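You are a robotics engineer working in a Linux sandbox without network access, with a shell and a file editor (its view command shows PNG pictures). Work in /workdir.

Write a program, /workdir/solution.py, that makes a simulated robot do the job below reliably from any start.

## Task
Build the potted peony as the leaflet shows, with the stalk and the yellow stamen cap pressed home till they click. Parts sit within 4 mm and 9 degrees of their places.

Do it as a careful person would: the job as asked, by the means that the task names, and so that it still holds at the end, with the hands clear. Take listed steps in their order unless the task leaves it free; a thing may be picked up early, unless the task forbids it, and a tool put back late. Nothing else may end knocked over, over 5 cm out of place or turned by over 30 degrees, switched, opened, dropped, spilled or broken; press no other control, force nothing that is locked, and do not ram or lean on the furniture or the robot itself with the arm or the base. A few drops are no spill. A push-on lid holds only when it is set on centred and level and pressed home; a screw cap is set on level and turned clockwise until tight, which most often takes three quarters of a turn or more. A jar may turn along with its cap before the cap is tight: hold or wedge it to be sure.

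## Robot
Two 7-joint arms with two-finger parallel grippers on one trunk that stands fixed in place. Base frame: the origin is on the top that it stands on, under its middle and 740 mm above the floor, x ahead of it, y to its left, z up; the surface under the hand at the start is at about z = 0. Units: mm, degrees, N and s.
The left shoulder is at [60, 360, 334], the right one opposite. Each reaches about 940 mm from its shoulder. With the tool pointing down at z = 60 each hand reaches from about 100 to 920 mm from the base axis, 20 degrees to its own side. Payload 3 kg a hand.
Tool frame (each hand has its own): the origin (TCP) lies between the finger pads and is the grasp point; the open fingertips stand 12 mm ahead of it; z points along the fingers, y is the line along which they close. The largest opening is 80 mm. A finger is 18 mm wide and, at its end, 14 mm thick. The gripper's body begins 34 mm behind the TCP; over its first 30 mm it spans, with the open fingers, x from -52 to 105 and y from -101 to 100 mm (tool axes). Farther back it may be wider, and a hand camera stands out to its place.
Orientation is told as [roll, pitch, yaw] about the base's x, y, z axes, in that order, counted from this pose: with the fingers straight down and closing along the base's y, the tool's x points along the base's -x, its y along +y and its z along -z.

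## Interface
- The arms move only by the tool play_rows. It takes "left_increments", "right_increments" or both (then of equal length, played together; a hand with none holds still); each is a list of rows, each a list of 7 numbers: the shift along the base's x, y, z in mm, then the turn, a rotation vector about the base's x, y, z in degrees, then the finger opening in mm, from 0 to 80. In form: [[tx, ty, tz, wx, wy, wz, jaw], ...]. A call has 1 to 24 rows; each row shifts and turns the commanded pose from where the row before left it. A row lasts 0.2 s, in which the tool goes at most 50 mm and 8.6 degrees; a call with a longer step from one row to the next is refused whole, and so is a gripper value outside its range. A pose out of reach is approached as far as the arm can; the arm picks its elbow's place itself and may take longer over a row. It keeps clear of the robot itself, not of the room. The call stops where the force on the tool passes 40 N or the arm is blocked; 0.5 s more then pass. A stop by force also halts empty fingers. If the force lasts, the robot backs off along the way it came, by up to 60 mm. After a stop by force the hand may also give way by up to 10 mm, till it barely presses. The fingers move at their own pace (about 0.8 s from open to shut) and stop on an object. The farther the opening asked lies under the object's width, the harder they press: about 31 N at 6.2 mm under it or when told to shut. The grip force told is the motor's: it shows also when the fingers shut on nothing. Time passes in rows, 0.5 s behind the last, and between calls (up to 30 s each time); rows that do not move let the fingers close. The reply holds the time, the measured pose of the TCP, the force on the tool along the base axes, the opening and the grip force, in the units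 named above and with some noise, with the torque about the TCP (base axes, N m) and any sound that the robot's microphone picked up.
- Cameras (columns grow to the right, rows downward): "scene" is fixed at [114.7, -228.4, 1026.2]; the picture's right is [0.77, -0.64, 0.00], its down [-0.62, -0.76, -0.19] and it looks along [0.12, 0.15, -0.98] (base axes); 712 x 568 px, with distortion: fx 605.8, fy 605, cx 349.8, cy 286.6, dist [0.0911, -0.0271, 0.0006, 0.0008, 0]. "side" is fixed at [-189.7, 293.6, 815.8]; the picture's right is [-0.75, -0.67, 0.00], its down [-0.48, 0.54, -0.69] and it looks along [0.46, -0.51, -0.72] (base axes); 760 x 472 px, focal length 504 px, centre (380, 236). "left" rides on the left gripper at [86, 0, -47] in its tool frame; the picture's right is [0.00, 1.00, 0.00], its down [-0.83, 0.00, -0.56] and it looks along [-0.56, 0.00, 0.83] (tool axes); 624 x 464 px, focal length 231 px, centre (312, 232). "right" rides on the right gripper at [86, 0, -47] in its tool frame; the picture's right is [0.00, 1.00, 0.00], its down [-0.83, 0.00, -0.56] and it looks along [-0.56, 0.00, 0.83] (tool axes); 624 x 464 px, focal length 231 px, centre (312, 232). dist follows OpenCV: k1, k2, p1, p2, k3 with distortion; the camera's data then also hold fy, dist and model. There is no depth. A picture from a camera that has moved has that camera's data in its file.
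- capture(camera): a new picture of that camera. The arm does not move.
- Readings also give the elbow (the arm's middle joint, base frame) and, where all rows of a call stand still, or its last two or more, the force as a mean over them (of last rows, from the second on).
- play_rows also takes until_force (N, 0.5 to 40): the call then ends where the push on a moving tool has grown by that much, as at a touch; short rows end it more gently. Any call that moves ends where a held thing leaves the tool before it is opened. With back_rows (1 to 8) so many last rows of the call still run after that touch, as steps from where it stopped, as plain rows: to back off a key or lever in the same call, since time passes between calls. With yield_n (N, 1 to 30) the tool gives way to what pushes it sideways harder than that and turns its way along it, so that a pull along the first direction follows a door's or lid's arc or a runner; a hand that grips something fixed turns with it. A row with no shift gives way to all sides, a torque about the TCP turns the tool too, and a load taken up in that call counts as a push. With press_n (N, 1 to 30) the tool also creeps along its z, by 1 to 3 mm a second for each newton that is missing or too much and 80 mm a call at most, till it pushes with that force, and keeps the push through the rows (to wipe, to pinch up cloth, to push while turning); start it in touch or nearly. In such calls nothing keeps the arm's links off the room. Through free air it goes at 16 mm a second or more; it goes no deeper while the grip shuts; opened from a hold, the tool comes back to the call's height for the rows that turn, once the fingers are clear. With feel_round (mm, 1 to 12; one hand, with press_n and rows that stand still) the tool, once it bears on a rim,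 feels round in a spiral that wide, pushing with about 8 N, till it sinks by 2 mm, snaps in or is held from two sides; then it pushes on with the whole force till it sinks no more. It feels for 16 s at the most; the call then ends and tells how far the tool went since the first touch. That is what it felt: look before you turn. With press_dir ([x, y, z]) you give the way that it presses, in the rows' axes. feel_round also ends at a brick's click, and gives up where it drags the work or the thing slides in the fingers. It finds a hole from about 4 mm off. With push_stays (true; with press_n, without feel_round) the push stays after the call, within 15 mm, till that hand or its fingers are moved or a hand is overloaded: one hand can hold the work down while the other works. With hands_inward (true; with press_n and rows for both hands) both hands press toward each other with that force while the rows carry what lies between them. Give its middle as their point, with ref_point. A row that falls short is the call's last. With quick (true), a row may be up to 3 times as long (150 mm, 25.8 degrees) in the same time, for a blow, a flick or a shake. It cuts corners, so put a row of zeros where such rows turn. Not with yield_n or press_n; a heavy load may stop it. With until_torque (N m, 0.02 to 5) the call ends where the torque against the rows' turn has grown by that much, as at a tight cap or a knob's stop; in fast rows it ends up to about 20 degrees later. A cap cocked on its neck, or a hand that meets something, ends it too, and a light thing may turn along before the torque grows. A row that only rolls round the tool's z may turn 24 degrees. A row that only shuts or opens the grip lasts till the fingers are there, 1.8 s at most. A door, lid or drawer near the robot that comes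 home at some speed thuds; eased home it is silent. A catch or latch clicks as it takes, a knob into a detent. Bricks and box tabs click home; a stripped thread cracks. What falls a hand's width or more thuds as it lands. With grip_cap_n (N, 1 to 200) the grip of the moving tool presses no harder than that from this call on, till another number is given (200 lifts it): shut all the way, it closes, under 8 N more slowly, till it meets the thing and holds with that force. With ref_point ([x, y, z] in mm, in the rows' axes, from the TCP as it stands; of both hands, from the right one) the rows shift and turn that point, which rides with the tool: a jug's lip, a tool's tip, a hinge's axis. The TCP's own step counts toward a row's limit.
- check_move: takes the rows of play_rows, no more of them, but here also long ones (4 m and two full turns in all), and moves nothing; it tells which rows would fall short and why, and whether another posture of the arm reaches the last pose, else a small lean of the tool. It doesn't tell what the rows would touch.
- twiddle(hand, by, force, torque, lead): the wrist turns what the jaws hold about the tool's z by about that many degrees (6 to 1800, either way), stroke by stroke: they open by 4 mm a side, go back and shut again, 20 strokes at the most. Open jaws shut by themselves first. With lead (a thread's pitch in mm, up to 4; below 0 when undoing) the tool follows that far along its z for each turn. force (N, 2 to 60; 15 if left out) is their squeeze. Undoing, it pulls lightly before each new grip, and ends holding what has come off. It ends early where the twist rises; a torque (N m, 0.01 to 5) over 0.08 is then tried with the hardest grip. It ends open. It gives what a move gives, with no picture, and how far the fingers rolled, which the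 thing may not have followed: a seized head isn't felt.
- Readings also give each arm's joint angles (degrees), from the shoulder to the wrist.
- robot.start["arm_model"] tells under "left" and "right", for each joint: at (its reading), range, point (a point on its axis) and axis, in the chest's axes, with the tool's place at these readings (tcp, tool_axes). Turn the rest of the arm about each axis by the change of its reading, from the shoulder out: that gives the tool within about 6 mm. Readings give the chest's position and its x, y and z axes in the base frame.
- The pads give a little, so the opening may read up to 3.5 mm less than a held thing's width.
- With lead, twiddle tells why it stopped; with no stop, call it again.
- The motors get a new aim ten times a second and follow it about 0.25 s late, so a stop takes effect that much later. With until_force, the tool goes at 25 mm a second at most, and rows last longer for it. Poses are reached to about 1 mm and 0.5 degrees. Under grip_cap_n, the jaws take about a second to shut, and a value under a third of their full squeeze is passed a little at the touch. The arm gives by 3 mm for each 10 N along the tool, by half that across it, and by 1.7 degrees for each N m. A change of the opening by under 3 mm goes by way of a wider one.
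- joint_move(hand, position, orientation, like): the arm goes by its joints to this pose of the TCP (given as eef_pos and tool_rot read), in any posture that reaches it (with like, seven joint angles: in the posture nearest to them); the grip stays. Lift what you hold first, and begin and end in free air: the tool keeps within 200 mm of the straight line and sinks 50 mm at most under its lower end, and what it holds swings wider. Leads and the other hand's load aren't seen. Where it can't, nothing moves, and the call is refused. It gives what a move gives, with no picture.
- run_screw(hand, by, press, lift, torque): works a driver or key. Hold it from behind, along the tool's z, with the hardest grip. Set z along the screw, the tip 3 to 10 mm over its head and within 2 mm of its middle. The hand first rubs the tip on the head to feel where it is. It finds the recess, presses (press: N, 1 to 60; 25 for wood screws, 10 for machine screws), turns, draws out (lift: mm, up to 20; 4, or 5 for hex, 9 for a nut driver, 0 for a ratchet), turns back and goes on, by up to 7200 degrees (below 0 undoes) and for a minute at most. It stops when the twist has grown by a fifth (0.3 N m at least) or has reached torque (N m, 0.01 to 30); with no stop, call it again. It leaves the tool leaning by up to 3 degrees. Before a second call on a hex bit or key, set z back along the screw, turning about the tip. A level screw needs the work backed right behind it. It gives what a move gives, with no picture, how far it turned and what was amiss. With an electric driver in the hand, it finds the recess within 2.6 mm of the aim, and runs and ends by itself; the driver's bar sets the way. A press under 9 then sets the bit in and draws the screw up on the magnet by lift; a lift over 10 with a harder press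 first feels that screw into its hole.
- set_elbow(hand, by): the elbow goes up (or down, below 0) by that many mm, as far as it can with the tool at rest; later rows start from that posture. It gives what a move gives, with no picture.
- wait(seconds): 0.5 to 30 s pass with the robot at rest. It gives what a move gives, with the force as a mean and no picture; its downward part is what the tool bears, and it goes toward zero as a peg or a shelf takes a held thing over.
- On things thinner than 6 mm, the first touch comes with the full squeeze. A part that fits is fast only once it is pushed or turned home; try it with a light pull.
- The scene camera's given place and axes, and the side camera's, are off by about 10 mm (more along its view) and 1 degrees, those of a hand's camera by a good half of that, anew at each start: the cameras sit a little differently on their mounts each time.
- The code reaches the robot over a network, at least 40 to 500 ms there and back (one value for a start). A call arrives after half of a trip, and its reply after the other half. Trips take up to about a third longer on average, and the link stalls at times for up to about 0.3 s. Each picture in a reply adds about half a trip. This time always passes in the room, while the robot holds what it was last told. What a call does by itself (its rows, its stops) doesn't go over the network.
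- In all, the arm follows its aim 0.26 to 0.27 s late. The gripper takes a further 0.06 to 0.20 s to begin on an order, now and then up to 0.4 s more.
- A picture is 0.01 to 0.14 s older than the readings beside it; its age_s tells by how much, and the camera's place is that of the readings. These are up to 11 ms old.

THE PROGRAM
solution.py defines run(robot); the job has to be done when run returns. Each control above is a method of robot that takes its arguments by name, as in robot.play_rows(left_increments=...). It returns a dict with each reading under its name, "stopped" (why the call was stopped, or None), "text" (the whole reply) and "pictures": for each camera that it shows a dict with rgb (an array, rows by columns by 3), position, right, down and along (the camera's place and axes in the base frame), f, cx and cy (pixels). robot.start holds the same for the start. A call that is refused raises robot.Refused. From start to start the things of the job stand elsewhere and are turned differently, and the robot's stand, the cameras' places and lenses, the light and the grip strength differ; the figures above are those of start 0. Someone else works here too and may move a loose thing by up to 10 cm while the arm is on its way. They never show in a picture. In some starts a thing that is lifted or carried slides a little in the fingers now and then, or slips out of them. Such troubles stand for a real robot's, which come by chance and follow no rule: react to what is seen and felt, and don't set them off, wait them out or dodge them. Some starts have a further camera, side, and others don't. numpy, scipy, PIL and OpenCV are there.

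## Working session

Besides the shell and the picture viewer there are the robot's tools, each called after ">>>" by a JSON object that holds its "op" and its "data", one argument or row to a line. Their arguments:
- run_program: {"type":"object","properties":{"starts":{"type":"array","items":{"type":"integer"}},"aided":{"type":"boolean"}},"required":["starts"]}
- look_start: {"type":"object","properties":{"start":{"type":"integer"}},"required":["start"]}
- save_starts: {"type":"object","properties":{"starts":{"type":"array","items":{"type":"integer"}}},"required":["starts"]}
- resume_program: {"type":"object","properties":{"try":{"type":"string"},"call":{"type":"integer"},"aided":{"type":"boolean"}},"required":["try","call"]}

Start 0 reads:
time: 0.0
left_eef_pos: [556.6, -60.6, 350.6]
left_tool_rot: [0.0, 0.0, 0.0]
left_force: [-0.4, 1.0, 0.0]
left_ft_torque: [-0.02, 0.0, 0.0]
left_opening: 79.8
left_finger_force: 0.0
left_joint angles: [33.4, 17.6, 8.0, 92.4, -2.6, 70.1, 41.9]
left_elbow: [197.4, 257.1, 610.3]
right_eef_pos: [355.3, -441.5, 380.5]
right_tool_rot: [0.0, 0.0, 0.0]
right_force: [0.2, 0.2, 0.5]
right_ft_torque: [0.0, 0.0, 0.01]
right_opening: 80.0
right_finger_force: 0.0
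right_joint angles: [-11.9, -46.8, -3.0, 152.3, -2.2, 74.5, -13.3]
right_elbow: [-109.9, -329.0, 612.9]
chest position: [0.0, -0.1, 334.1]
chest axes: [[1.0, 0.0004, 0.0], [-0.0004, 1.0, 0.0], [0.0, 0.0, 1.0]]
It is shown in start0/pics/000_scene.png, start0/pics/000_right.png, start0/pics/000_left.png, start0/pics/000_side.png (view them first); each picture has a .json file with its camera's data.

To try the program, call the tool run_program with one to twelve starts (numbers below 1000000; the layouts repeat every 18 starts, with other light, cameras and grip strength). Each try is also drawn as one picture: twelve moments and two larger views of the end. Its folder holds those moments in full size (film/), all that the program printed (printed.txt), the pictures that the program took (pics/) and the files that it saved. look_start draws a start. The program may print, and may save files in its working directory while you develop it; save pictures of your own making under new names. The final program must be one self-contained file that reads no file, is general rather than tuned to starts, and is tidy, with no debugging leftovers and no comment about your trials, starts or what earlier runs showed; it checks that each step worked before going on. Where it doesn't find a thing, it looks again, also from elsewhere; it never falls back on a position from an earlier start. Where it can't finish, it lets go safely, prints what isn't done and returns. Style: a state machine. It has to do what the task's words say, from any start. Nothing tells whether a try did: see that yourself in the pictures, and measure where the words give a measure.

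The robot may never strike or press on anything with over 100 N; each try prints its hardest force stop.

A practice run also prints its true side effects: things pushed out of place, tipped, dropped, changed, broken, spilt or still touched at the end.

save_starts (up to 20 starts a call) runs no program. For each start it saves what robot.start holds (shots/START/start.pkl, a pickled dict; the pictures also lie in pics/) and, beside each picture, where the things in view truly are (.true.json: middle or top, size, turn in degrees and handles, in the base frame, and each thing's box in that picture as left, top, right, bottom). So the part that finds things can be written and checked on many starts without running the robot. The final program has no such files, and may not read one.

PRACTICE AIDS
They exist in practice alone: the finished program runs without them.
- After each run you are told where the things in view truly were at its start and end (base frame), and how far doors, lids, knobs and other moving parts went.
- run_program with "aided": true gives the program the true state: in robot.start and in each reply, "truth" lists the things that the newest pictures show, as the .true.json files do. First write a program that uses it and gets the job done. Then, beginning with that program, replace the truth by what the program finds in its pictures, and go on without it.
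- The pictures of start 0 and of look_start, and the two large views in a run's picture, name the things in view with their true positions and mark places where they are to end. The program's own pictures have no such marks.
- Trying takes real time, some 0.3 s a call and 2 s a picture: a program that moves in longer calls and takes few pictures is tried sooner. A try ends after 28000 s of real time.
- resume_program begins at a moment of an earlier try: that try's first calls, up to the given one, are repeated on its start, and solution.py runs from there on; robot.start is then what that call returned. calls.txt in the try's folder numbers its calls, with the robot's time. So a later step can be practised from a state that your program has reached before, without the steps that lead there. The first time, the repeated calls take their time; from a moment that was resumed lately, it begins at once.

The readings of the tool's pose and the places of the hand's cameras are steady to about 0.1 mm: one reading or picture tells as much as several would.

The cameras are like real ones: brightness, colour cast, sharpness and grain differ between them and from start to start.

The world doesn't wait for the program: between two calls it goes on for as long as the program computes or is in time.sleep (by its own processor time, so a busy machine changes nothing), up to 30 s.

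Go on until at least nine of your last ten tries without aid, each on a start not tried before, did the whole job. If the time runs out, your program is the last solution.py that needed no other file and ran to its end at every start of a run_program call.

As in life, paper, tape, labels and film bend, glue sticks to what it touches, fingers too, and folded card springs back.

```bash
cd /workdir; ls -laR . | head -60; nproc; free -g; python3 -V
```

```text
.:
total 16
drwxr-xr-x  4 agent agent 4096 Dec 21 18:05 .
drwxr-xr-x 22 root  root  4096 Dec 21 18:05 ..
drwxr-xr-x  2 agent agent 4096 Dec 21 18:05 pics
drwxr-xr-x  3 agent agent 4096 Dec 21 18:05 start0

./pics:
total 8
drwxr-xr-x 2 agent agent 4096 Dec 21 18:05 .
drwxr-xr-x 4 agent agent 4096 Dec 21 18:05 ..

./start0:
total 12
drwxr-xr-x 3 agent agent 4096 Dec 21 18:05 .
drwxr-xr-x 4 agent agent 4096 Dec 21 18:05 ..
drwxr-xr-x 2 agent agent 4096 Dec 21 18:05 pics

./start0/pics:
total 1740
drwxr-xr-x 2 agent agent   4096 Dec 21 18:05 .
drwxr-xr-x 3 agent agent   4096 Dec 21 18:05 ..
-rw-r--r-- 1 agent agent    191 Jan  1  1970 000_left.json
-rw-r--r-- 1 agent agent 332995 Jan  1  1970 000_left.png
-rw-r--r-- 1 agent agent    194 Jan  1  1970 000_right.json
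-rw-r--r-- 1 agent agent 361240 Jan  1  1970 000_right.png
-rw-r--r-- 1 agent agent    275 Jan  1  1970 000_scene.json
-rw-r--r-- 1 agent agent 564420 Jan  1  1970 000_scene.png
-rw-r--r-- 1 agent agent    193 Jan  1  1970 000_side.json
-rw-r--r-- 1 agent agent 490398 Jan  1  1970 000_side.png
2
               total        used        free      shared  buff/cache   available
Mem:               3           0           3           0           0           3
Swap:              0           0           0
Python 3.13.15
```

View /workdir/start0/pics/000_scene.png

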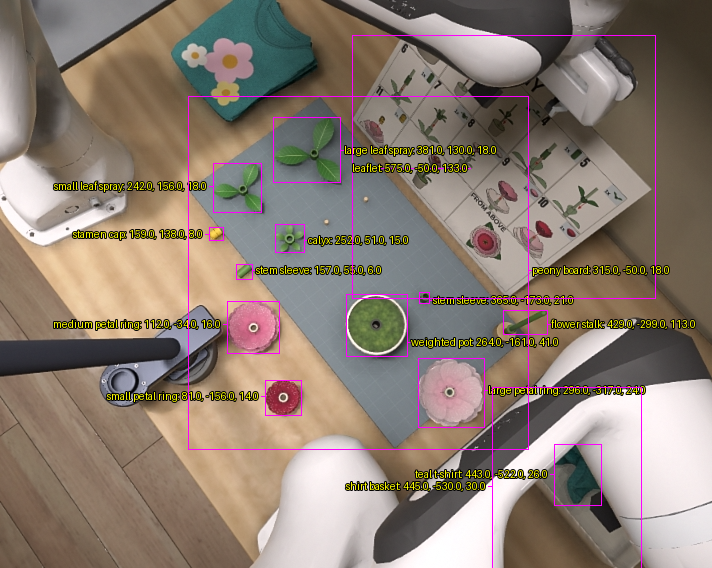

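View /workdir/start0/pics/000_right.png

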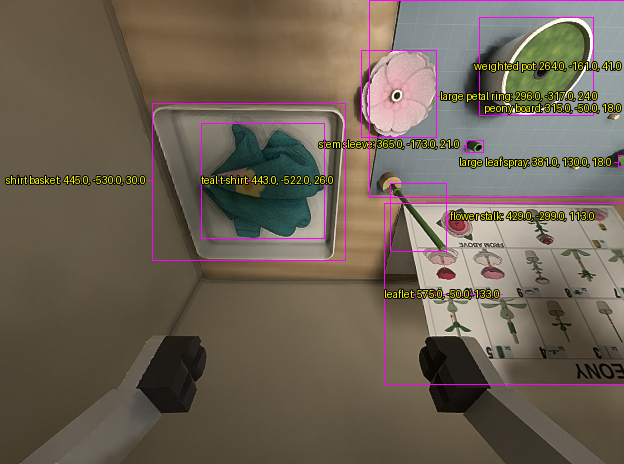

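View /workdir/start0/pics/000_left.png

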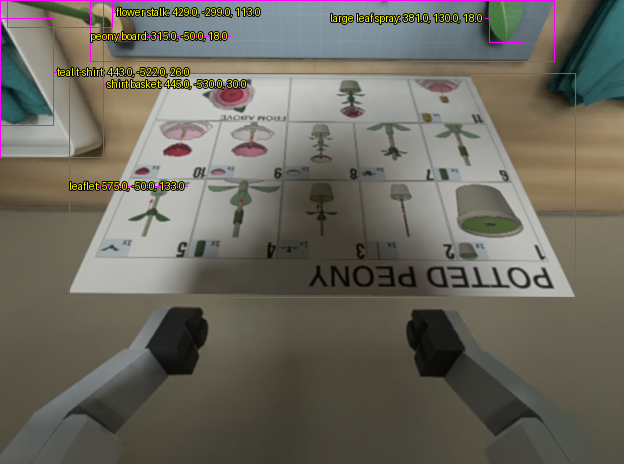

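View /workdir/start0/pics/000_side.png

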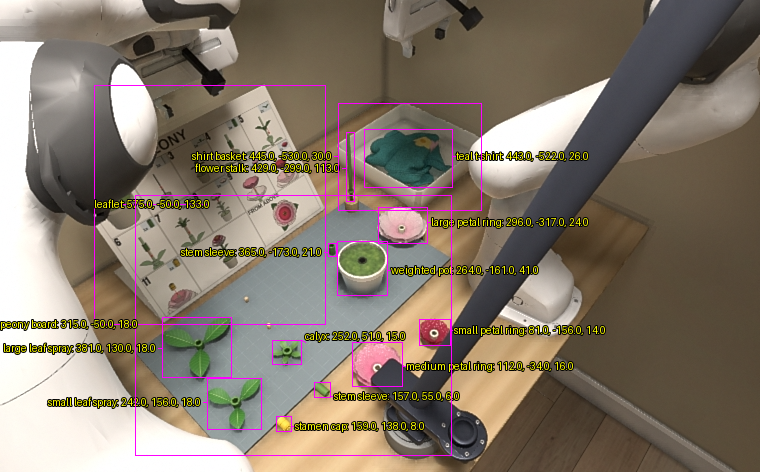

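>>> {"op": "save_starts", "data": {
  "starts": [0,1,2,3,4,5,6,7,8,9,10,11,12,13,14,15,16,17]
}}

```text
shots/0: start.pkl, pics/000_scene.true.json, pics/000_right.true.json, pics/000_left.true.json, pics/000_side.true.json
shots/1: start.pkl, pics/000_scene.true.json, pics/000_right.true.json, pics/000_left.true.json, pics/000_side.true.json
shots/2: start.pkl, pics/000_scene.true.json, pics/000_right.true.json, pics/000_left.true.json, pics/000_side.true.json
shots/3: start.pkl, pics/000_scene.true.json, pics/000_right.true.json, pics/000_left.true.json, pics/000_side.true.json
shots/4: start.pkl, pics/000_scene.true.json, pics/000_right.true.json, pics/000_left.true.json, pics/000_side.true.json
shots/5: start.pkl, pics/000_scene.true.json, pics/000_right.true.json, pics/000_left.true.json, pics/000_side.true.json
shots/6: start.pkl, pics/000_scene.true.json, pics/000_right.true.json, pics/000_left.true.json, pics/000_side.true.json
shots/7: start.pkl, pics/000_scene.true.json, pics/000_right.true.json, pics/000_left.true.json, pics/000_side.true.json
shots/8: start.pkl, pics/000_scene.true.json, pics/000_right.true.json, pics/000_left.true.json, pics/000_side.true.json
shots/9: start.pkl, pics/000_scene.true.json, pics/000_right.true.json, pics/000_left.true.json, pics/000_side.true.json
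shots/10: start.pkl, pics/000_scene.true.json, pics/000_right.true.json, pics/000_left.true.json, pics/000_side.true.json
shots/11: start.pkl, pics/000_scene.true.json, pics/000_right.true.json, pics/000_left.true.json, pics/000_side.true.json
shots/12: start.pkl, pics/000_scene.true.json, pics/000_right.true.json, pics/000_left.true.json, pics/000_side.true.json
shots/13: start.pkl, pics/000_scene.true.json, pics/000_right.true.json, pics/000_left.true.json, pics/000_side.true.json
shots/14: start.pkl, pics/000_scene.true.json, pics/000_right.true.json, pics/000_left.true.json, pics/000_side.true.json
shots/15: start.pkl, pics/000_scene.true.json, pics/000_right.true.json, pics/000_left.true.json, pics/000_side.true.json
shots/16: start.pkl, pics/000_scene.true.json, pics/000_right.true.json, pics/000_left.true.json, pics/000_side.true.json
shots/17: start.pkl, pics/000_scene.true.json, pics/000_right.true.json, pics/000_left.true.json, pics/000_side.true.json
```

```bash
cd /workdir; cat start0/pics/*.json; ls -R shots | head -40; pip list 2>/dev/null
```

```text
{"position": [471.7, -61.3, 398.0], "right": [-0.0003, 1.0, 0.001], "down": [0.8273, -0.0003, 0.5617], "along": [0.5617, 0.001, -0.8273], "f": 230.8, "cx": 312.0, "cy": 232.0, "age_s": 0.083}{"position": [269.9, -440.7, 426.9], "right": [-0.0001, 1.0, 0.0005], "down": [0.8275, -0.0003, 0.5614], "along": [0.5614, 0.0005, -0.8275], "f": 230.8, "cx": 312.0, "cy": 232.0, "age_s": 0.103}{"position": [114.7, -228.4, 1026.2], "right": [0.7722, -0.6354, 0.0], "down": [-0.6237, -0.7579, -0.1912], "along": [0.1215, 0.1476, -0.9816], "f": 605.8, "cx": 349.8, "cy": 286.6, "fy": 605.0, "dist": [0.0911, -0.0271, 0.0006, 0.0008, 0], "model": "radial", "age_s": 0.112}{"position": [-189.7, 293.6, 815.8], "right": [-0.7454, -0.6666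, 0.0], "down": [-0.4825, 0.5395, -0.69], "along": [0.46, -0.5143, -0.7238], "f": 504.0, "cx": 380.0, "cy": 236.0, "age_s": 0.088}shots:
0
1
10
11
12
13
14
15
16
17
2
3
4
5
6
7
8
9

shots/0:
pics
start.pkl

shots/0/pics:
000_left.json
000_left.png
000_left.true.json
000_right.json
000_right.png
000_right.true.json
000_scene.json
000_scene.png
000_scene.true.json
000_side.json
000_side.png
000_side.true.json

shots/1:
pics
```

```bash
cd /workdir; cat shots/0/pics/000_scene.true.json; echo; python3 -c "
import pickle,numpy as np, scipy, cv2, PIL
print(np.__version__, scipy.__version__, cv2.__version__, PIL.__version__)
d=pickle.load(open('shots/0/start.pkl','rb'))
for k,v in d.items():
    if k=='pictures':
        for c,p in v.items(): print(c,{a:(b if a!='rgb' else b.shape) for a,b in p.items()})
    else: print(k,v)
"; python3 -c "import matplotlib" ; python3 -c "import torch"; python3 -c "import sklearn"; which gcc g++ cc
```

```text
{"time_s": 0.0, "things": [{"name": "weighted pot", "centre": [264.0, -161.0, 41.0], "size": [96.0, 91.0, 66.0], "yaw": 142.0, "tilt": 0, "foot_top_z": [8.0, 74.0], "box": [346, 294, 407, 356]}, {"name": "large leaf spray", "centre": [381.0, 130.0, 18.0], "size": [110.0, 125.0, 20.0], "yaw": -90.0, "tilt": 0, "foot_top_z": [8.0, 28.0], "box": [273, 117, 340, 182]}, {"name": "stem sleeve", "centre": [365.0, -173.0, 21.0], "size": [14.0, 14.0, 25.0], "yaw": -142.0, "tilt": 0, "foot_top_z": [8.0, 33.0], "box": [419, 292, 429, 303]}, {"name": "small leaf spray", "centre": [242.0, 156.0, 18.0], "size": [80.0, 90.0, 19.0], "yaw": -91.0, "tilt": 0, "foot_top_z": [8.0, 27.0], "box": [213, 163, 261, 212]}, {"name": "stem sleeve", "centre": [157.0, 55.0, 6.0], "size": [14.0, 14.0, 25.0], "yaw": -86.0, "tilt": 90, "foot_top_z": [-3.0, 16.0], "box":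 [236, 264, 252, 279]}, {"name": "calyx", "centre": [252.0, 51.0, 15.0], "size": [49.0, 50.0, 14.0], "yaw": 56.0, "tilt": 0, "foot_top_z": [8.0, 22.0], "box": [275, 224, 304, 252]}, {"name": "large petal ring", "centre": [296.0, -317.0, 24.0], "size": [104.0, 106.0, 32.0], "yaw": -4.0, "tilt": 0, "foot_top_z": [8.0, 41.0], "box": [418, 358, 484, 427]}, {"name": "medium petal ring", "centre": [112.0, -34.0, 16.0], "size": [82.0, 84.0, 33.0], "yaw": 174.0, "tilt": 0, "foot_top_z": [0.0, 33.0], "box": [227, 301, 279, 353]}, {"name": "small petal ring", "centre": [81.0, -156.0, 14.0], "size": [54.0, 56.0, 27.0], "yaw": 63.0, "tilt": 0, "foot_top_z": [0.0, 27.0], "box": [265, 380, 301, 415]}, {"name": "flower stalk", "centre": [429.0, -299.0, 113.0], "size": [14.0, 14.0, 210.0], "yaw": -90.0, "tilt": 1, "foot_top_z": [8.0, 218.0], "box": [503, 310, 547, 334]}, {"name": "stamen cap", "centre": [159.0, 138.0, 8.0], "size": [16.0, 16.0, 20.0], "yaw": -90.0, "tilt": 90, "foot_top_z": [-2.0, 17.0], "box": [209, 227, 223, 240]}, {"name": "leaflet", "centre": [575.0, -50.0, 133.0], "size": [420.0, 193.0, 265.0], "yaw": -90.0, "tilt": 0, "foot_top_z": [0.0, 265.0], "box": [352, 35, 655, 298]}, {"name": "teal t-shirt", "centre": [443.0, -522.0, 26.0], "corners": [[363.0, -463.0, 14.0], [436.0, -636.0, 24.0], [549.0, -593.0, 19.0], [525.0, -445.0, 6.0]], "top_z": 74.0, "box": [554, 444, 601, 505]}, {"name": "shirt basket", "centre": [445.0, -530.0, 30.0], "size": [270.0, 270.0, 60.0], "yaw": -90.0, "tilt": 0, "foot_top_z": [0.0, 60.0], "box": [492, 387, 641, 573]}, {"name": "peony board", "centre": [315.0, -50.0, 18.0], "size": [560.0, 290.0, 36.0], "yaw": -90.0, "tilt": 0, "foot_top_z": [0.0, 36.0], "box": [188, 96, 528, 449]}]}
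2.3.5 1.16.1 4.12.0 12.3.0
stopped None
text time: 0.0
left_eef_pos: [556.6, -60.6, 350.6]
left_tool_rot: [0.0, 0.0, 0.0]
left_force: [-0.4, 1.0, 0.0]
left_ft_torque: [-0.02, 0.0, 0.0]
left_opening: 79.8
left_finger_force: 0.0
left_joint angles: [33.4, 17.6, 8.0, 92.4, -2.6, 70.1, 41.9]
left_elbow: [197.4, 257.1, 610.3]
right_eef_pos: [355.3, -441.5, 380.5]
right_tool_rot: [0.0, 0.0, 0.0]
right_force: [0.2, 0.2, 0.5]
right_ft_torque: [0.0, 0.0, 0.01]
right_opening: 80.0
right_finger_force: 0.0
right_joint angles: [-11.9, -46.8, -3.0, 152.3, -2.2, 74.5, -13.3]
right_elbow: [-109.9, -329.0, 612.9]
chest position: [0.0, -0.1, 334.1]
chest axes: [[1.0, 0.0004, 0.0], [-0.0004, 1.0, 0.0], [0.0, 0.0, 1.0]]
time 0.0
left_eef_pos [556.6, -60.6, 350.6]
left_tool_rot [0.0, 0.0, 0.0]
left_force [-0.4, 1.0, 0.0]
left_ft_torque [-0.02, 0.0, 0.0]
left_opening 79.8
left_finger_force 0.0
left_joint angles [33.4, 17.6, 8.0, 92.4, -2.6, 70.1, 41.9]
left_elbow [197.4, 257.1, 610.3]
right_eef_pos [355.3, -441.5, 380.5]
right_tool_rot [0.0, 0.0, 0.0]
right_force [0.2, 0.2, 0.5]
right_ft_torque [0.0, 0.0, 0.01]
right_opening 80.0
right_finger_force 0.0
right_joint angles [-11.9, -46.8, -3.0, 152.3, -2.2, 74.5, -13.3]
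right_elbow [-109.9, -329.0, 612.9]
chest position [0.0, -0.1, 334.1]
chest axes [[1.0, 0.0004, 0.0], [-0.0004, 1.0, 0.0], [0.0, 0.0, 1.0]]
scene {'position': array([ 114.7, -228.4, 1026.2]), 'right': array([ 0.7722, -0.6354,  0.    ]), 'down': array([-0.6237, -0.7579, -0.1912]), 'along': array([ 0.1215,  0.1476, -0.9816]), 'f': 605.8, 'cx': 349.8, 'cy': 286.6, 'fy': 605.0, 'dist': array([ 0.0911, -0.0271,  0.0006,  0.0008,  0.    ]), 'model': 'radial', 'age_s': 0.112, 'rgb': (568, 712, 3)}
right {'position': array([ 269.9, -440.7,  426.9]), 'right': array([-1.e-04,  1.e+00,  5.e-04]), 'down': array([ 8.275e-01, -3.000e-04,  5.614e-01]), 'along': array([ 5.614e-01,  5.000e-04, -8.275e-01]), 'f': 230.8, 'cx': 312.0, 'cy': 232.0, 'age_s': 0.103, 'rgb': (464, 624, 3)}
left {'position': array([471.7, -61.3, 398. ]), 'right': array([-3.e-04,  1.e+00,  1.e-03]), 'down': array([ 8.273e-01, -3.000e-04,  5.617e-01]), 'along': array([ 0.5617,  0.001 , -0.8273]), 'f': 230.8, 'cx': 312.0, 'cy': 232.0, 'age_s': 0.083, 'rgb': (464, 624, 3)}
side {'position': array([-189.7,  293.6,  815.8]), 'right': array([-0.7454, -0.6666,  0.    ]), 'down': array([-0.4825,  0.5395, -0.69  ]), 'along': array([ 0.46  , -0.5143, -0.7238]), 'f': 504.0, 'cx': 380.0, 'cy': 236.0, 'age_s': 0.088, 'rgb': (472, 760, 3)}
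arm_model {'left': {'at': [33.38, 17.63, 7.99, 92.4, -2.57, 70.14, 41.89], 'range': [[-164.0, 164.0], [-99.0, 99.0], [-164.0, 164.0], [6.0, 174.0], [-164.0, 164.0], [-33.0, 179.0], [-209.0, 119.0]], 'point': [[60.0, 360.0, 0.0], [60.0, 360.0, 0.0], [139.9, 307.3, 301.2], [198.6, 254.9, 276.4], [490.9, -2.0, 223.6], [490.9, -2.0, 223.6], [556.5, -60.8, 116.6]], 'axis': [[0.0, 0.0, -1.0], [0.5501, 0.8351, 0.0], [-0.253, 0.1666, -0.953], [0.6554, 0.7541, -0.0421], [-0.7005, 0.6277, 0.3395], [0.6674, 0.7447, 0.0], [-0.0002, 0.0001, 1.0]], 'slides': [False, False, False, False, False, False, False], 'tcp': [556.5, -60.8, 16.6], 'tool_axes': [[-1.0, -0.0004, -0.0002], [-0.0004, 1.0, -0.0001], [0.0002, -0.0001, -1.0]]}, 'right': {'at': [-11.85, -46.82, -2.96, 152.27, -2.23, 74.53, -13.3], 'range': [[-164.0, 164.0], [-99.0, 99.0], [-164.0, 164.0], [6.0, 174.0], [-164.0, 164.0], [-33.0, 179.0], [-209.0, 119.0]], 'point': [[60.0, -360.0, 0.0], [60.0, -360.0, 0.0], [-165.5, -312.7, 216.3], [-111.2, -328.4, 276.3], [269.6, -421.6, 253.3], [269.6, -421.6, 253.3], [355.3, -441.8, 146.3]], 'axis': [[0.0, 0.0, 1.0], [0.2054, 0.9787, 0.0], [-0.7137, 0.1498, 0.6843], [0.2397, 0.9701, 0.0376], [0.938, -0.2214, -0.2668], [0.2297, 0.9733, 0.0], [-0.0001, 0.0, -1.0]], 'slides': [False, False, False, False, False, False, False], 'tcp': [355.3, -441.8, 46.3], 'tool_axes': [[-1.0, -0.0004, 0.0001], [-0.0004, 1.0, 0.0], [-0.0001, 0.0, -1.0]]}}Traceback (most recent call last):
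  File "<string>", line 1, in <module>
    import matplotlib
ModuleNotFoundError: No module named 'matplotlib'
Traceback (most recent call last):
  File "<string>", line 1, in <module>
    import torch
ModuleNotFoundError: No module named 'torch'
Traceback (most recent call last):
  File "<string>", line 1, in <module>
    import sklearn
ModuleNotFoundError: No module named 'sklearn'
which: no gcc in (/usr/local/sbin:/usr/local/bin:/usr/sbin:/usr/bin:/sbin:/bin)
which: no g++ in (/usr/local/sbin:/usr/local/bin:/usr/sbin:/usr/bin:/sbin:/bin)
which: no cc in (/usr/local/sbin:/usr/local/bin:/usr/sbin:/usr/bin:/sbin:/bin)
```

```bash
cd /workdir; mkdir -p tmp; cat > tmp/ov.py <<'E'
import pickle,numpy as np,cv2,json
ims=[]
for s in range(18):
    d=pickle.load(open(f'shots/{s}/start.pkl','rb'))
    p=d['pictures']['scene']
    im=p['rgb'][:,:,::-1].copy()
    print(s,list(d['pictures']),im.shape,p['position'],round(p['f']),d['left_eef_pos'],d['right_eef_pos'],d['chest position'],d['left_tool_rot'],d['right_tool_rot'], d['pictures']['left']['f'],d['pictures']['left']['rgb'].shape)
    im=cv2.resize(im,(712,568))
    cv2.putText(im,str(s),(10,30),0,1,(0,0,255),2)
    ims.append(im)
for k in range(3):
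    cv2.imwrite(f'tmp/ov{k}.png',np.vstack([np.hstack(ims[6*k:6*k+3]),np.hstack(ims[6*k+3:6*k+6])]))
for s in range(18):
    T={}
    print('---',s)
    for c in ['scene','left','right','side']:
        try: j=json.load(open(f'shots/{s}/pics/000_{c}.true.json'))
        except: continue
        for t in j['things']:
            T[(t['name'],tuple(t['centre']))]=t
    for k,t in sorted(T.items()):
        print('  ',t['name'],[int(x) for x in t['centre']],t.get('yaw'),t.get('tilt'),t.get('foot_top_z'), t.get('size') if s<2 or 'shirt' in k[0] else '')
E
python3 tmp/ov.py
```

```text
0 ['scene', 'right', 'left', 'side'] (568, 712, 3) [ 114.7 -228.4 1026.2] 606 [556.6, -60.6, 350.6] [355.3, -441.5, 380.5] [0.0, -0.1, 334.1] [0.0, 0.0, 0.0] [0.0, 0.0, 0.0] 230.8 (464, 624, 3)
1 ['scene', 'right', 'left', 'side'] (568, 712, 3) [  27.6   22.4 1108.1] 755 [523.7, 411.8, 374.1] [552.7, -88.0, 279.4] [0.1, -0.1, 333.8] [0.0, 0.0, 0.0] [0.0, 0.0, 0.0] 230.8 (464, 624, 3)
2 ['scene', 'right', 'left', 'side'] (568, 712, 3) [ 216.3  101.2 1108.8] 755 [611.7, 250.0, 355.2] [498.3, -290.9, 320.8] [-0.0, -0.0, 333.9] [0.0, -0.1, 0.1] [0.0, 0.0, 0.0] 230.8 (464, 624, 3)
3 ['scene', 'right', 'left', 'side'] (568, 712, 3) [ 218.9    4.5 1037.6] 694 [523.5, 217.0, 362.5] [617.2, -165.0, 277.8] [-0.2, 0.1, 333.9] [0.0, 0.0, 0.0] [0.0, 0.0, 0.0] 230.8 (464, 624, 3)
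4 ['scene', 'right', 'left', 'side'] (568, 712, 3) [ -72.2  122.3 1054.3] 536 [618.3, 312.0, 303.9] [533.6, -188.8, 339.3] [0.1, -0.1, 334.0] [0.0, 0.0, 0.0] [0.0, 0.0, 0.0] 230.8 (464, 624, 3)
5 ['scene', 'right', 'left', 'side'] (568, 712, 3) [ 221.6   42.6 1042.4] 623 [627.2, 239.6, 305.6] [545.6, -263.4, 350.9] [0.2, -0.0, 333.9] [0.0, 0.0, 0.0] [0.0, 0.0, 0.0] 230.8 (464, 624, 3)
6 ['scene', 'right', 'left', 'side'] (568, 712, 3) [  19.1   27.  1004.6] 595 [549.3, 370.0, 318.9] [505.4, -105.7, 363.6] [0.1, -0.2, 334.1] [0.0, 0.0, 0.0] [0.0, 0.0, 0.0] 230.8 (464, 624, 3)
7 ['scene', 'right', 'left', 'side'] (568, 712, 3) [-137.6  144.8 1333.1] 755 [555.3, 162.5, 378.5] [501.4, -249.4, 386.7] [-0.0, 0.0, 334.2] [0.0, 0.0, 0.0] [0.0, 0.0, 0.0] 230.8 (464, 624, 3)
8 ['scene', 'right', 'left', 'side'] (568, 712, 3) [  31.4 -101.5 1042.6] 646 [532.2, 211.3, 347.2] [512.0, -273.8, 385.0] [0.2, -0.2, 334.1] [0.0, 0.0, 0.0] [0.0, 0.0, 0.0] 230.8 (464, 624, 3)
9 ['scene', 'right', 'left', 'side'] (568, 712, 3) [  51.  -137.1 1053.5] 615 [566.8, 209.0, 370.0] [548.1, -242.8, 345.6] [-0.0, -0.0, 334.0] [0.0, 0.0, 0.0] [0.0, 0.0, 0.0] 230.8 (464, 624, 3)
10 ['scene', 'right', 'left', 'side'] (568, 712, 3) [ 101.6  -92.  1015.4] 610 [527.7, 179.9, 335.3] [494.6, -264.2, 337.9] [-0.1, 0.1, 334.0] [0.0, 0.0, 0.0] [0.0, 0.0, 0.0] 230.8 (464, 624, 3)
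11 ['scene', 'right', 'left', 'side'] (568, 712, 3) [  29.6  -71.3 1062.3] 755 [509.1, 175.3, 346.0] [484.7, -342.2, 363.2] [0.1, -0.1, 334.1] [0.0, 0.0, 0.0] [0.0, 0.0, 0.0] 230.8 (464, 624, 3)
12 ['scene', 'right', 'left', 'side'] (568, 712, 3) [  88.6 -105.4 1094.4] 698 [581.5, -60.5, 297.5] [694.5, -360.0, 297.3] [-0.0, -0.0, 334.0] [0.0, 0.0, 0.0] [0.0, 0.0, 0.0] 230.8 (464, 624, 3)
13 ['scene', 'right', 'left', 'side'] (568, 712, 3) [ -40.3   -5.6 1072.2] 530 [484.3, -28.9, 361.1] [379.6, -394.3, 335.7] [-0.1, 0.1, 334.1] [0.0, 0.0, 0.0] [0.0, 0.0, 0.0] 230.8 (464, 624, 3)
14 ['scene', 'right', 'left', 'side'] (568, 712, 3) [ 104.   -33.3 1077. ] 698 [526.8, 254.9, 316.6] [484.6, -196.5, 332.4] [0.0, -0.1, 334.0] [0.0, 0.0, 0.0] [0.0, 0.0, 0.0] 230.8 (464, 624, 3)
15 ['scene', 'right', 'left', 'side'] (568, 712, 3) [-110.1   32.7 1372.6] 755 [658.5, 176.7, 316.5] [540.3, -273.7, 354.1] [0.0, 0.1, 334.0] [0.0, 0.0, 0.0] [0.0, 0.0, 0.0] 230.8 (464, 624, 3)
16 ['scene', 'right', 'left', 'side'] (568, 712, 3) [ -20.8   31.4 1062.2] 570 [612.9, 198.5, 326.3] [544.6, -200.0, 330.7] [-0.1, 0.0, 334.0] [0.0, 0.0, 0.1] [0.0, 0.0, 0.0] 230.8 (464, 624, 3)
17 ['scene', 'right', 'left', 'side'] (568, 712, 3) [-68.3  -5.5 985.7] 704 [555.1, 177.5, 371.6] [472.8, -277.2, 339.3] [0.1, -0.1, 334.0] [0.0, 0.0, 0.0] [0.0, 0.0, 0.0] 230.8 (464, 624, 3)
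--- 0
   calyx [252, 51, 15] 56.0 0 [8.0, 22.0] [49.0, 50.0, 14.0]
   flower stalk [429, -299, 113] -90.0 1 [8.0, 218.0] [14.0, 14.0, 210.0]
   large leaf spray [381, 130, 18] -90.0 0 [8.0, 28.0] [110.0, 125.0, 20.0]
   large petal ring [296, -317, 24] -4.0 0 [8.0, 41.0] [104.0, 106.0, 32.0]
   leaflet [575, -50, 133] -90.0 0 [0.0, 265.0] [420.0, 193.0, 265.0]
   medium petal ring [112, -34, 16] 174.0 0 [0.0, 33.0] [82.0, 84.0, 33.0]
   peony board [315, -50, 18] -90.0 0 [0.0, 36.0] [560.0, 290.0, 36.0]
   shirt basket [445, -530, 30] -90.0 0 [0.0, 60.0] [270.0, 270.0, 60.0]
   small leaf spray [242, 156, 18] -91.0 0 [8.0, 27.0] [80.0, 90.0, 19.0]
   small petal ring [81, -156, 14] 63.0 0 [0.0, 27.0] [54.0, 56.0, 27.0]
   stamen cap [159, 138, 8] -90.0 90 [-2.0, 17.0] [16.0, 16.0, 20.0]
   stem sleeve [157, 55, 6] -86.0 90 [-3.0, 16.0] [14.0, 14.0, 25.0]
   stem sleeve [365, -173, 21] -142.0 0 [8.0, 33.0] [14.0, 14.0, 25.0]
   teal t-shirt [443, -522, 26] None None None None
   weighted pot [264, -161, 41] 142.0 0 [8.0, 74.0] [96.0, 91.0, 66.0]
--- 1
   calyx [158, 148, 9] 170.0 31 [-12.0, 30.0] [49.0, 50.0, 14.0]
   flower stalk [429, -199, 113] -90.0 1 [8.0, 218.0] [14.0, 14.0, 210.0]
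   folded teal t-shirt [400, 465, 31] -89.0 0 [21.0, 42.0] [189.0, 229.0, 21.0]
   folded teal t-shirt [410, 469, 10] -91.0 0 [-2.0, 22.0] [189.0, 229.0, 21.0]
   large leaf spray [381, 230, 18] -90.0 0 [8.0, 28.0] [110.0, 125.0, 20.0]
   large petal ring [385, -90, 24] -90.0 0 [8.0, 41.0] [104.0, 106.0, 32.0]
   leaflet [575, 50, 133] -90.0 0 [0.0, 265.0] [420.0, 193.0, 265.0]
   medium petal ring [210, -182, 24] -162.0 0 [8.0, 41.0] [82.0, 84.0, 33.0]
   peony board [315, 50, 18] -90.0 0 [0.0, 36.0] [560.0, 290.0, 36.0]
   small leaf spray [165, 265, 18] -173.0 0 [8.0, 27.0] [80.0, 90.0, 19.0]
   small petal ring [96, 10, 14] 5.0 0 [0.0, 27.0] [54.0, 56.0, 27.0]
   stamen cap [338, 51, 18] 17.0 0 [8.0, 28.0] [16.0, 16.0, 20.0]
   stem sleeve [218, -42, 21] 80.0 0 [8.0, 33.0] [14.0, 14.0, 25.0]
   stem sleeve [272, 313, 21] 41.0 0 [8.0, 33.0] [14.0, 14.0, 25.0]
   teal t-shirt [443, -422, 26] None None None None
   weighted pot [254, 36, 41] -171.0 0 [8.0, 74.0] [96.0, 91.0, 66.0]
--- 2
   calyx [459, 57, 15] 58.0 0 [8.0, 22.0] 
   flower stalk [482, -251, 113] -90.0 1 [8.0, 218.0] 
   folded teal t-shirt [450, 415, 31] -89.0 0 [21.0, 42.0] [189.0, 229.0, 21.0]
   folded teal t-shirt [460, 420, 10] -91.0 0 [-2.0, 22.0] [189.0, 229.0, 21.0]
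   large leaf spray [431, 180, 18] -90.0 0 [8.0, 28.0] 
   large petal ring [435, -140, 24] -90.0 0 [8.0, 41.0] 
   leaflet [625, 0, 133] -90.0 0 [0.0, 265.0] 
   medium petal ring [204, -270, 18] -49.0 16 [-14.0, 50.0] 
   shirt basket [495, -480, 30] -90.0 0 [0.0, 60.0] [270.0, 270.0, 60.0]
   small leaf spray [287, 134, 18] 159.0 0 [8.0, 27.0] 
   small petal ring [152, -104, 14] 88.0 0 [0.0, 27.0] 
   stamen cap [195, 137, 10] -98.0 0 [0.0, 20.0] 
   stem sleeve [135, 129, 13] 2.0 0 [0.0, 25.0] 
   stem sleeve [333, -109, 21] 6.0 0 [8.0, 33.0] 
   teal t-shirt [493, -472, 26] None None None None
   weighted pot [345, 0, 41] -90.0 0 [8.0, 74.0] 
--- 3
   calyx [323, 303, 15] -20.0 0 [8.0, 22.0] 
   flower stalk [482, -151, 113] -90.0 1 [8.0, 218.0] 
   large leaf spray [453, 312, 18] -173.0 0 [8.0, 28.0] 
   large petal ring [435, -40, 24] -90.0 0 [8.0, 41.0] 
   leaflet [625, 100, 133] -90.0 0 [0.0, 265.0] 
   medium petal ring [373, -171, 24] 55.0 0 [8.0, 41.0] 
   peony board [365, 100, 18] -90.0 0 [0.0, 36.0] 
   shirt basket [495, -380, 30] -90.0 0 [0.0, 60.0] [270.0, 270.0, 60.0]
   small leaf spray [145, 196, 10] -132.0 0 [0.0, 19.0] 
   small petal ring [251, -130, 22] -30.0 0 [8.0, 35.0] 
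   stamen cap [555, -171, 10] 139.0 0 [0.0, 20.0] 
   stem sleeve [272, 194, 21] -108.0 0 [8.0, 33.0] 
   stem sleeve [482, 166, 21] -20.0 0 [8.0, 33.0] 
   teal t-shirt [493, -372, 26] None None None None
   weighted pot [311, 105, 41] -172.0 0 [8.0, 74.0] 
--- 4
   calyx [188, 138, 15] -24.0 0 [8.0, 22.0] 
   flower stalk [432, -201, 113] -90.0 1 [8.0, 218.0] 
   folded teal t-shirt [400, 465, 31] -89.0 0 [21.0, 42.0] [189.0, 229.0, 21.0]
   folded teal t-shirt [410, 470, 10] -91.0 0 [-2.0, 22.0] [189.0, 229.0, 21.0]
   large leaf spray [381, 230, 18] -90.0 0 [8.0, 28.0] 
   large petal ring [345, -155, 24] -174.0 0 [8.0, 41.0] 
   leaflet [575, 50, 133] -90.0 0 [0.0, 265.0] 
   medium petal ring [207, -163, 24] -35.0 0 [8.0, 41.0] 
   shirt basket [445, -430, 30] -90.0 0 [0.0, 60.0] [270.0, 270.0, 60.0]
   small leaf spray [60, 201, 10] -119.0 0 [0.0, 19.0] 
   small petal ring [176, 21, 22] 127.0 0 [8.0, 35.0] 
   stamen cap [346, -73, 18] -45.0 0 [8.0, 28.0] 
   stem sleeve [109, -12, 13] -145.0 0 [0.0, 25.0] 
   stem sleeve [261, 196, 21] -99.0 0 [8.0, 33.0] 
   teal t-shirt [443, -422, 26] None None None None
   weighted pot [314, 43, 41] -54.0 0 [8.0, 74.0] 
--- 5
   calyx [288, 38, 15] 103.0 0 [8.0, 22.0] 
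   flower stalk [482, -251, 113] -90.0 1 [8.0, 218.0] 
   folded teal t-shirt [450, 415, 31] -89.0 0 [21.0, 42.0] [189.0, 229.0, 21.0]
   folded teal t-shirt [460, 420, 10] -91.0 0 [-2.0, 22.0] [189.0, 229.0, 21.0]
   large leaf spray [431, 180, 18] -90.0 0 [8.0, 28.0] 
   large petal ring [435, -140, 24] -90.0 0 [8.0, 41.0] 
   leaflet [628, 10, 133] -90.0 0 [0.0, 265.0] 
   medium petal ring [287, -193, 24] -26.0 0 [8.0, 41.0] 
   shirt basket [495, -480, 30] -90.0 0 [0.0, 60.0] [270.0, 270.0, 60.0]
   small leaf spray [211, 237, 18] 140.0 1 [7.0, 28.0] 
   small petal ring [225, -63, 22] 124.0 0 [8.0, 35.0] 
   stamen cap [139, -42, 10] -72.0 0 [0.0, 20.0] 
   stem sleeve [298, -20, 21] -178.0 0 [8.0, 33.0] 
   stem sleeve [344, 54, 21] -139.0 0 [8.0, 33.0] 
   teal t-shirt [493, -472, 26] None None None None
   weighted pot [446, -9, 41] -90.0 0 [8.0, 74.0] 
--- 6
   calyx [172, 242, 7] -93.0 0 [0.0, 14.0] 
   flower stalk [482, -151, 113] -90.0 1 [8.0, 218.0] 
   folded teal t-shirt [450, 515, 31] -89.0 0 [21.0, 42.0] [189.0, 229.0, 21.0]
   folded teal t-shirt [460, 520, 10] -91.0 0 [-2.0, 22.0] [189.0, 229.0, 21.0]
   large leaf spray [430, 280, 18] -90.0 0 [8.0, 28.0] 
   large petal ring [435, -40, 24] -90.0 0 [8.0, 41.0] 
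   leaflet [625, 100, 133] -90.0 0 [0.0, 265.0] 
   medium petal ring [170, -210, 16] -171.0 0 [0.0, 33.0] 
   peony board [365, 100, 18] -90.0 0 [0.0, 36.0] 
   small leaf spray [290, 337, 18] 6.0 0 [8.0, 27.0] 
   small petal ring [248, 84, 22] 179.0 0 [8.0, 35.0] 
   stamen cap [601, -142, 10] -62.0 0 [0.0, 20.0] 
   stem sleeve [168, 74, 13] -18.0 0 [0.0, 25.0] 
   stem sleeve [443, 184, 21] 179.0 0 [8.0, 33.0] 
   teal t-shirt [493, -372, 26] None None None None
   weighted pot [448, 93, 41] -151.0 0 [8.0, 74.0] 
--- 7
   calyx [434, 2, 15] 94.0 0 [8.0, 22.0] 
   flower stalk [481, -251, 113] -90.0 1 [8.0, 218.0] 
   folded teal t-shirt [450, 415, 31] -89.0 0 [21.0, 42.0] [189.0, 229.0, 21.0]
   large leaf spray [431, 180, 18] -90.0 0 [8.0, 28.0] 
   large petal ring [435, -140, 24] -90.0 0 [8.0, 41.0] 
   leaflet [625, 0, 133] -90.0 0 [0.0, 265.0] 
   medium petal ring [272, -276, 24] -34.0 0 [8.0, 41.0] 
   shirt basket [495, -480, 30] -90.0 0 [0.0, 60.0] [270.0, 270.0, 60.0]
   small leaf spray [258, 280, 12] -94.0 8 [-5.0, 30.0] 
   small petal ring [149, 180, 14] 148.0 0 [0.0, 27.0] 
   stamen cap [306, -146, 18] 43.0 0 [8.0, 28.0] 
   stem sleeve [191, 110, 13] 54.0 0 [0.0, 25.0] 
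   stem sleeve [287, 100, 21] 21.0 0 [8.0, 33.0] 
   teal t-shirt [493, -472, 26] None None None None
   weighted pot [213, -67, 40] -167.0 14 [-5.0, 86.0] 
--- 8
   calyx [291, 80, 15] -94.0 0 [8.0, 22.0] 
   flower stalk [482, -301, 113] -90.0 1 [8.0, 218.0] 
   folded teal t-shirt [450, 365, 31] -89.0 0 [21.0, 42.0] [189.0, 229.0, 21.0]
   folded teal t-shirt [460, 369, 10] -91.0 0 [-2.0, 22.0] [189.0, 229.0, 21.0]
   large leaf spray [431, 130, 18] -90.0 0 [8.0, 28.0] 
   large petal ring [435, -190, 24] -90.0 0 [8.0, 41.0] 
   leaflet [632, -38, 133] -90.0 0 [0.0, 265.0] 
   medium petal ring [300, -226, 24] -54.0 0 [8.0, 41.0] 
   small leaf spray [139, 96, 10] 97.0 0 [0.0, 19.0] 
   small petal ring [184, -23, 14] -86.0 0 [0.0, 27.0] 
   stamen cap [287, -339, 10] -135.0 0 [0.0, 20.0] 
   stem sleeve [178, 190, 13] 72.0 0 [0.0, 25.0] 
   stem sleeve [471, 228, 21] -107.0 0 [8.0, 33.0] 
   teal t-shirt [493, -522, 26] None None None None
   weighted pot [377, -30, 41] -70.0 0 [8.0, 74.0] 
--- 9
   calyx [250, -29, 15] 36.0 0 [8.0, 22.0] 
   flower stalk [482, -251, 113] -90.0 1 [8.0, 218.0] 
   folded teal t-shirt [450, 415, 31] -89.0 0 [21.0, 42.0] [189.0, 229.0, 21.0]
   folded teal t-shirt [460, 420, 10] -91.0 0 [-2.0, 22.0] [189.0, 229.0, 21.0]
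   large leaf spray [431, 180, 18] -90.0 0 [8.0, 28.0] 
   large petal ring [435, -140, 24] -90.0 0 [8.0, 41.0] 
   leaflet [625, 0, 133] -90.0 0 [0.0, 265.0] 
   medium petal ring [219, -327, 16] 35.0 0 [0.0, 33.0] 
   shirt basket [495, -480, 30] -90.0 0 [0.0, 60.0] [270.0, 270.0, 60.0]
   small leaf spray [260, 256, 18] 158.0 0 [8.0, 27.0] 
   small petal ring [161, -10, 14] 164.0 0 [0.0, 27.0] 
   stamen cap [207, -136, 8] 93.0 90 [-1.0, 17.0] 
   stem sleeve [245, 79, 21] -89.0 0 [8.0, 33.0] 
   stem sleeve [429, -21, 21] -60.0 0 [8.0, 33.0] 
   teal t-shirt [493, -472, 26] None None None None
   weighted pot [345, 0, 41] -90.0 0 [8.0, 74.0] 
--- 10
   calyx [154, -141, 7] 128.0 0 [0.0, 14.0] 
   flower stalk [479, -249, 113] -90.0 1 [8.0, 218.0] 
   folded teal t-shirt [450, 415, 31] -89.0 0 [21.0, 42.0] [189.0, 229.0, 21.0]
   folded teal t-shirt [460, 420, 10] -91.0 0 [-2.0, 22.0] [189.0, 229.0, 21.0]
   large leaf spray [446, 142, 18] -179.0 0 [8.0, 28.0] 
   large petal ring [430, -158, 24] 85.0 0 [8.0, 41.0] 
   leaflet [625, 0, 133] -90.0 0 [0.0, 265.0] 
   medium petal ring [249, -318, 16] 64.0 0 [0.0, 33.0] 
   shirt basket [495, -480, 30] -90.0 0 [0.0, 60.0] [270.0, 270.0, 60.0]
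   small leaf spray [217, 178, 18] -138.0 0 [8.0, 27.0] 
   small petal ring [319, -141, 22] 36.0 0 [8.0, 35.0] 
   stamen cap [312, 18, 18] 38.0 0 [8.0, 28.0] 
   stem sleeve [312, 293, 6] -179.0 90 [-3.0, 16.0] 
   stem sleeve [469, -18, 21] -13.0 0 [8.0, 33.0] 
   teal t-shirt [493, -472, 26] None None None None
   weighted pot [196, 7, 38] 5.0 9 [-3.0, 78.0] 
--- 11
   calyx [209, -73, 8] 107.0 4 [-2.0, 17.0] 
   flower stalk [479, -249, 113] -90.0 1 [8.0, 218.0] 
   folded teal t-shirt [450, 415, 31] -89.0 0 [21.0, 42.0] [189.0, 229.0, 21.0]
   large leaf spray [431, 180, 18] -90.0 0 [8.0, 28.0] 
   large petal ring [461, -144, 24] -90.0 0 [8.0, 41.0] 
   leaflet [625, 0, 133] -90.0 0 [0.0, 265.0] 
   medium petal ring [231, -200, 24] -3.0 0 [8.0, 41.0] 
   peony board [365, 0, 18] -90.0 0 [0.0, 36.0] 
   shirt basket [495, -480, 30] -90.0 0 [0.0, 60.0] [270.0, 270.0, 60.0]
   small leaf spray [255, 244, 18] 62.0 0 [8.0, 27.0] 
   small petal ring [162, 8, 14] 20.0 0 [0.0, 27.0] 
   stamen cap [374, -201, 18] 138.0 0 [8.0, 28.0] 
   stem sleeve [287, 110, 21] 35.0 0 [8.0, 33.0] 
   stem sleeve [353, -117, 21] 109.0 0 [8.0, 33.0] 
   teal t-shirt [493, -472, 26] None None None None
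   weighted pot [329, -6, 41] -135.0 0 [8.0, 74.0] 
--- 12
   calyx [293, 136, 15] -31.0 0 [8.0, 22.0] 
   flower stalk [482, -351, 113] -90.0 1 [8.0, 218.0] 
   large leaf spray [431, 80, 18] -90.0 0 [8.0, 28.0] 
   large petal ring [377, -251, 24] -76.0 0 [8.0, 41.0] 
   leaflet [626, -91, 133] -90.0 0 [0.0, 265.0] 
   medium petal ring [186, -341, 16] 88.0 0 [0.0, 33.0] 
   peony board [365, -100, 18] -90.0 0 [0.0, 36.0] 
   shirt basket [495, -580, 30] -90.0 0 [0.0, 60.0] [270.0, 270.0, 60.0]
   small leaf spray [168, 172, 10] 58.0 0 [0.0, 19.0] 
   small petal ring [208, -233, 16] 113.0 36 [-17.0, 50.0] 
   stamen cap [434, -368, 18] -132.0 0 [8.0, 28.0] 
   stem sleeve [182, 55, 13] -170.0 0 [0.0, 25.0] 
   stem sleeve [418, -90, 21] -113.0 0 [8.0, 33.0] 
   teal t-shirt [493, -572, 26] None None None None
   weighted pot [265, -97, 41] -169.0 0 [8.0, 74.0] 
--- 13
   calyx [155, -151, 7] -18.0 0 [0.0, 14.0] 
   flower stalk [482, -351, 113] -90.0 1 [8.0, 218.0] 
   large leaf spray [431, 80, 18] -90.0 0 [8.0, 28.0] 
   large petal ring [151, -31, 16] 170.0 0 [0.0, 33.0] 
   leaflet [625, -100, 133] -90.0 0 [0.0, 265.0] 
   medium petal ring [379, -263, 24] -79.0 0 [8.0, 41.0] 
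   peony board [365, -100, 18] -90.0 0 [0.0, 36.0] 
   shirt basket [495, -580, 30] -90.0 0 [0.0, 60.0] [270.0, 270.0, 60.0]
   small leaf spray [296, 77, 18] 71.0 0 [8.0, 27.0] 
   small petal ring [402, -360, 22] -84.0 0 [8.0, 35.0] 
   stamen cap [265, -242, 18] -121.0 0 [8.0, 28.0] 
   stem sleeve [100, 61, 13] -174.0 0 [0.0, 25.0] 
   stem sleeve [545, -398, 13] -12.0 0 [0.0, 25.0] 
   teal t-shirt [493, -572, 26] None None None None
   weighted pot [433, -122, 41] -172.0 0 [8.0, 74.0] 
--- 14
   calyx [483, -37, 15] 158.0 0 [8.0, 22.0] 
   flower stalk [482, -301, 113] -90.0 1 [8.0, 218.0] 
   folded teal t-shirt [450, 365, 31] -89.0 0 [21.0, 42.0] [189.0, 229.0, 21.0]
   folded teal t-shirt [460, 369, 10] -91.0 0 [-2.0, 22.0] [189.0, 229.0, 21.0]
   large leaf spray [431, 130, 18] -90.0 0 [8.0, 28.0] 
   large petal ring [435, -190, 24] -90.0 0 [8.0, 41.0] 
   leaflet [625, -50, 133] -90.0 0 [0.0, 265.0] 
   medium petal ring [275, -396, 16] -10.0 0 [0.0, 33.0] 
   peony board [365, -50, 18] -90.0 0 [0.0, 36.0] 
   small leaf spray [139, 110, 10] -171.0 0 [0.0, 19.0] 
   small petal ring [242, -214, 22] 39.0 0 [8.0, 35.0] 
   stamen cap [295, -64, 18] -55.0 0 [8.0, 28.0] 
   stem sleeve [257, 166, 21] 30.0 0 [8.0, 33.0] 
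   stem sleeve [383, 218, 21] -156.0 0 [8.0, 33.0] 
   teal t-shirt [493, -522, 26] None None None None
   weighted pot [294, 33, 41] -94.0 0 [8.0, 74.0] 
--- 15
   calyx [279, 139, 15] 32.0 0 [8.0, 22.0] 
   flower stalk [481, -251, 113] -90.0 1 [8.0, 218.0] 
   folded teal t-shirt [450, 415, 31] -89.0 0 [21.0, 42.0] [189.0, 229.0, 21.0]
   folded teal t-shirt [460, 420, 10] -91.0 0 [-2.0, 22.0] [189.0, 229.0, 21.0]
   large leaf spray [431, 180, 18] -90.0 0 [8.0, 28.0] 
   large petal ring [435, -140, 24] -90.0 0 [8.0, 41.0] 
   leaflet [625, 0, 133] -90.0 0 [0.0, 265.0] 
   medium petal ring [274, -194, 24] 97.0 0 [8.0, 41.0] 
   shirt basket [495, -480, 30] -90.0 0 [0.0, 60.0] [270.0, 270.0, 60.0]
   small leaf spray [248, 279, 13] -104.0 11 [-6.0, 32.0] 
   small petal ring [233, -325, 14] 98.0 0 [0.0, 27.0] 
   stamen cap [201, -41, 8] -70.0 90 [-2.0, 17.0] 
   stem sleeve [408, 99, 21] -78.0 0 [8.0, 33.0] 
   stem sleeve [443, 275, 21] 169.0 0 [8.0, 33.0] 
   teal t-shirt [493, -472, 26] None None None None
   weighted pot [297, -67, 41] -173.0 0 [8.0, 74.0] 
--- 16
   calyx [87, 48, 7] -1.0 0 [0.0, 14.0] 
   flower stalk [432, -251, 113] -90.0 1 [8.0, 218.0] 
   folded teal t-shirt [400, 415, 31] -89.0 0 [21.0, 42.0] [189.0, 229.0, 21.0]
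   folded teal t-shirt [410, 420, 10] -91.0 0 [-2.0, 22.0] [189.0, 229.0, 21.0]
   large leaf spray [381, 180, 18] -90.0 0 [8.0, 28.0] 
   large petal ring [397, -128, 24] -179.0 0 [8.0, 41.0] 
   leaflet [575, 0, 133] -90.0 0 [0.0, 265.0] 
   medium petal ring [246, -134, 24] -146.0 0 [8.0, 41.0] 
   shirt basket [445, -480, 30] -90.0 0 [0.0, 60.0] [270.0, 270.0, 60.0]
   small leaf spray [249, 188, 18] 85.0 0 [8.0, 27.0] 
   small petal ring [193, 3, 22] -63.0 0 [8.0, 35.0] 
   stamen cap [412, -218, 18] 171.0 0 [8.0, 28.0] 
   stem sleeve [83, 214, 13] 157.0 0 [0.0, 25.0] 
   stem sleeve [292, 71, 21] 121.0 0 [8.0, 33.0] 
   teal t-shirt [443, -472, 26] None None None None
   weighted pot [377, -3, 41] -106.0 0 [8.0, 74.0] 
--- 17
   calyx [248, 78, 15] -113.0 0 [8.0, 22.0] 
   flower stalk [482, -251, 113] -90.0 1 [8.0, 218.0] 
   folded teal t-shirt [450, 415, 31] -89.0 0 [21.0, 42.0] [189.0, 229.0, 21.0]
   large leaf spray [431, 180, 18] -90.0 0 [8.0, 28.0] 
   large petal ring [435, -140, 24] -90.0 0 [8.0, 41.0] 
   leaflet [625, 0, 133] -90.0 0 [0.0, 265.0] 
   medium petal ring [298, -185, 24] -170.0 0 [8.0, 41.0] 
   peony board [365, 0, 18] -90.0 0 [0.0, 36.0] 
   shirt basket [495, -480, 30] -90.0 0 [0.0, 60.0] [270.0, 270.0, 60.0]
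   small leaf spray [462, 43, 18] -19.0 0 [8.0, 27.0] 
   small petal ring [155, 8, 14] -29.0 0 [0.0, 27.0] 
   stamen cap [440, -233, 18] -87.0 0 [8.0, 28.0] 
   stem sleeve [261, 289, 13] 170.0 0 [0.0, 25.0] 
   stem sleeve [386, -241, 21] 6.0 0 [8.0, 33.0] 
   teal t-shirt [493, -472, 26] None None None None
   weighted pot [345, 0, 41] -90.0 0 [8.0, 74.0] 
```

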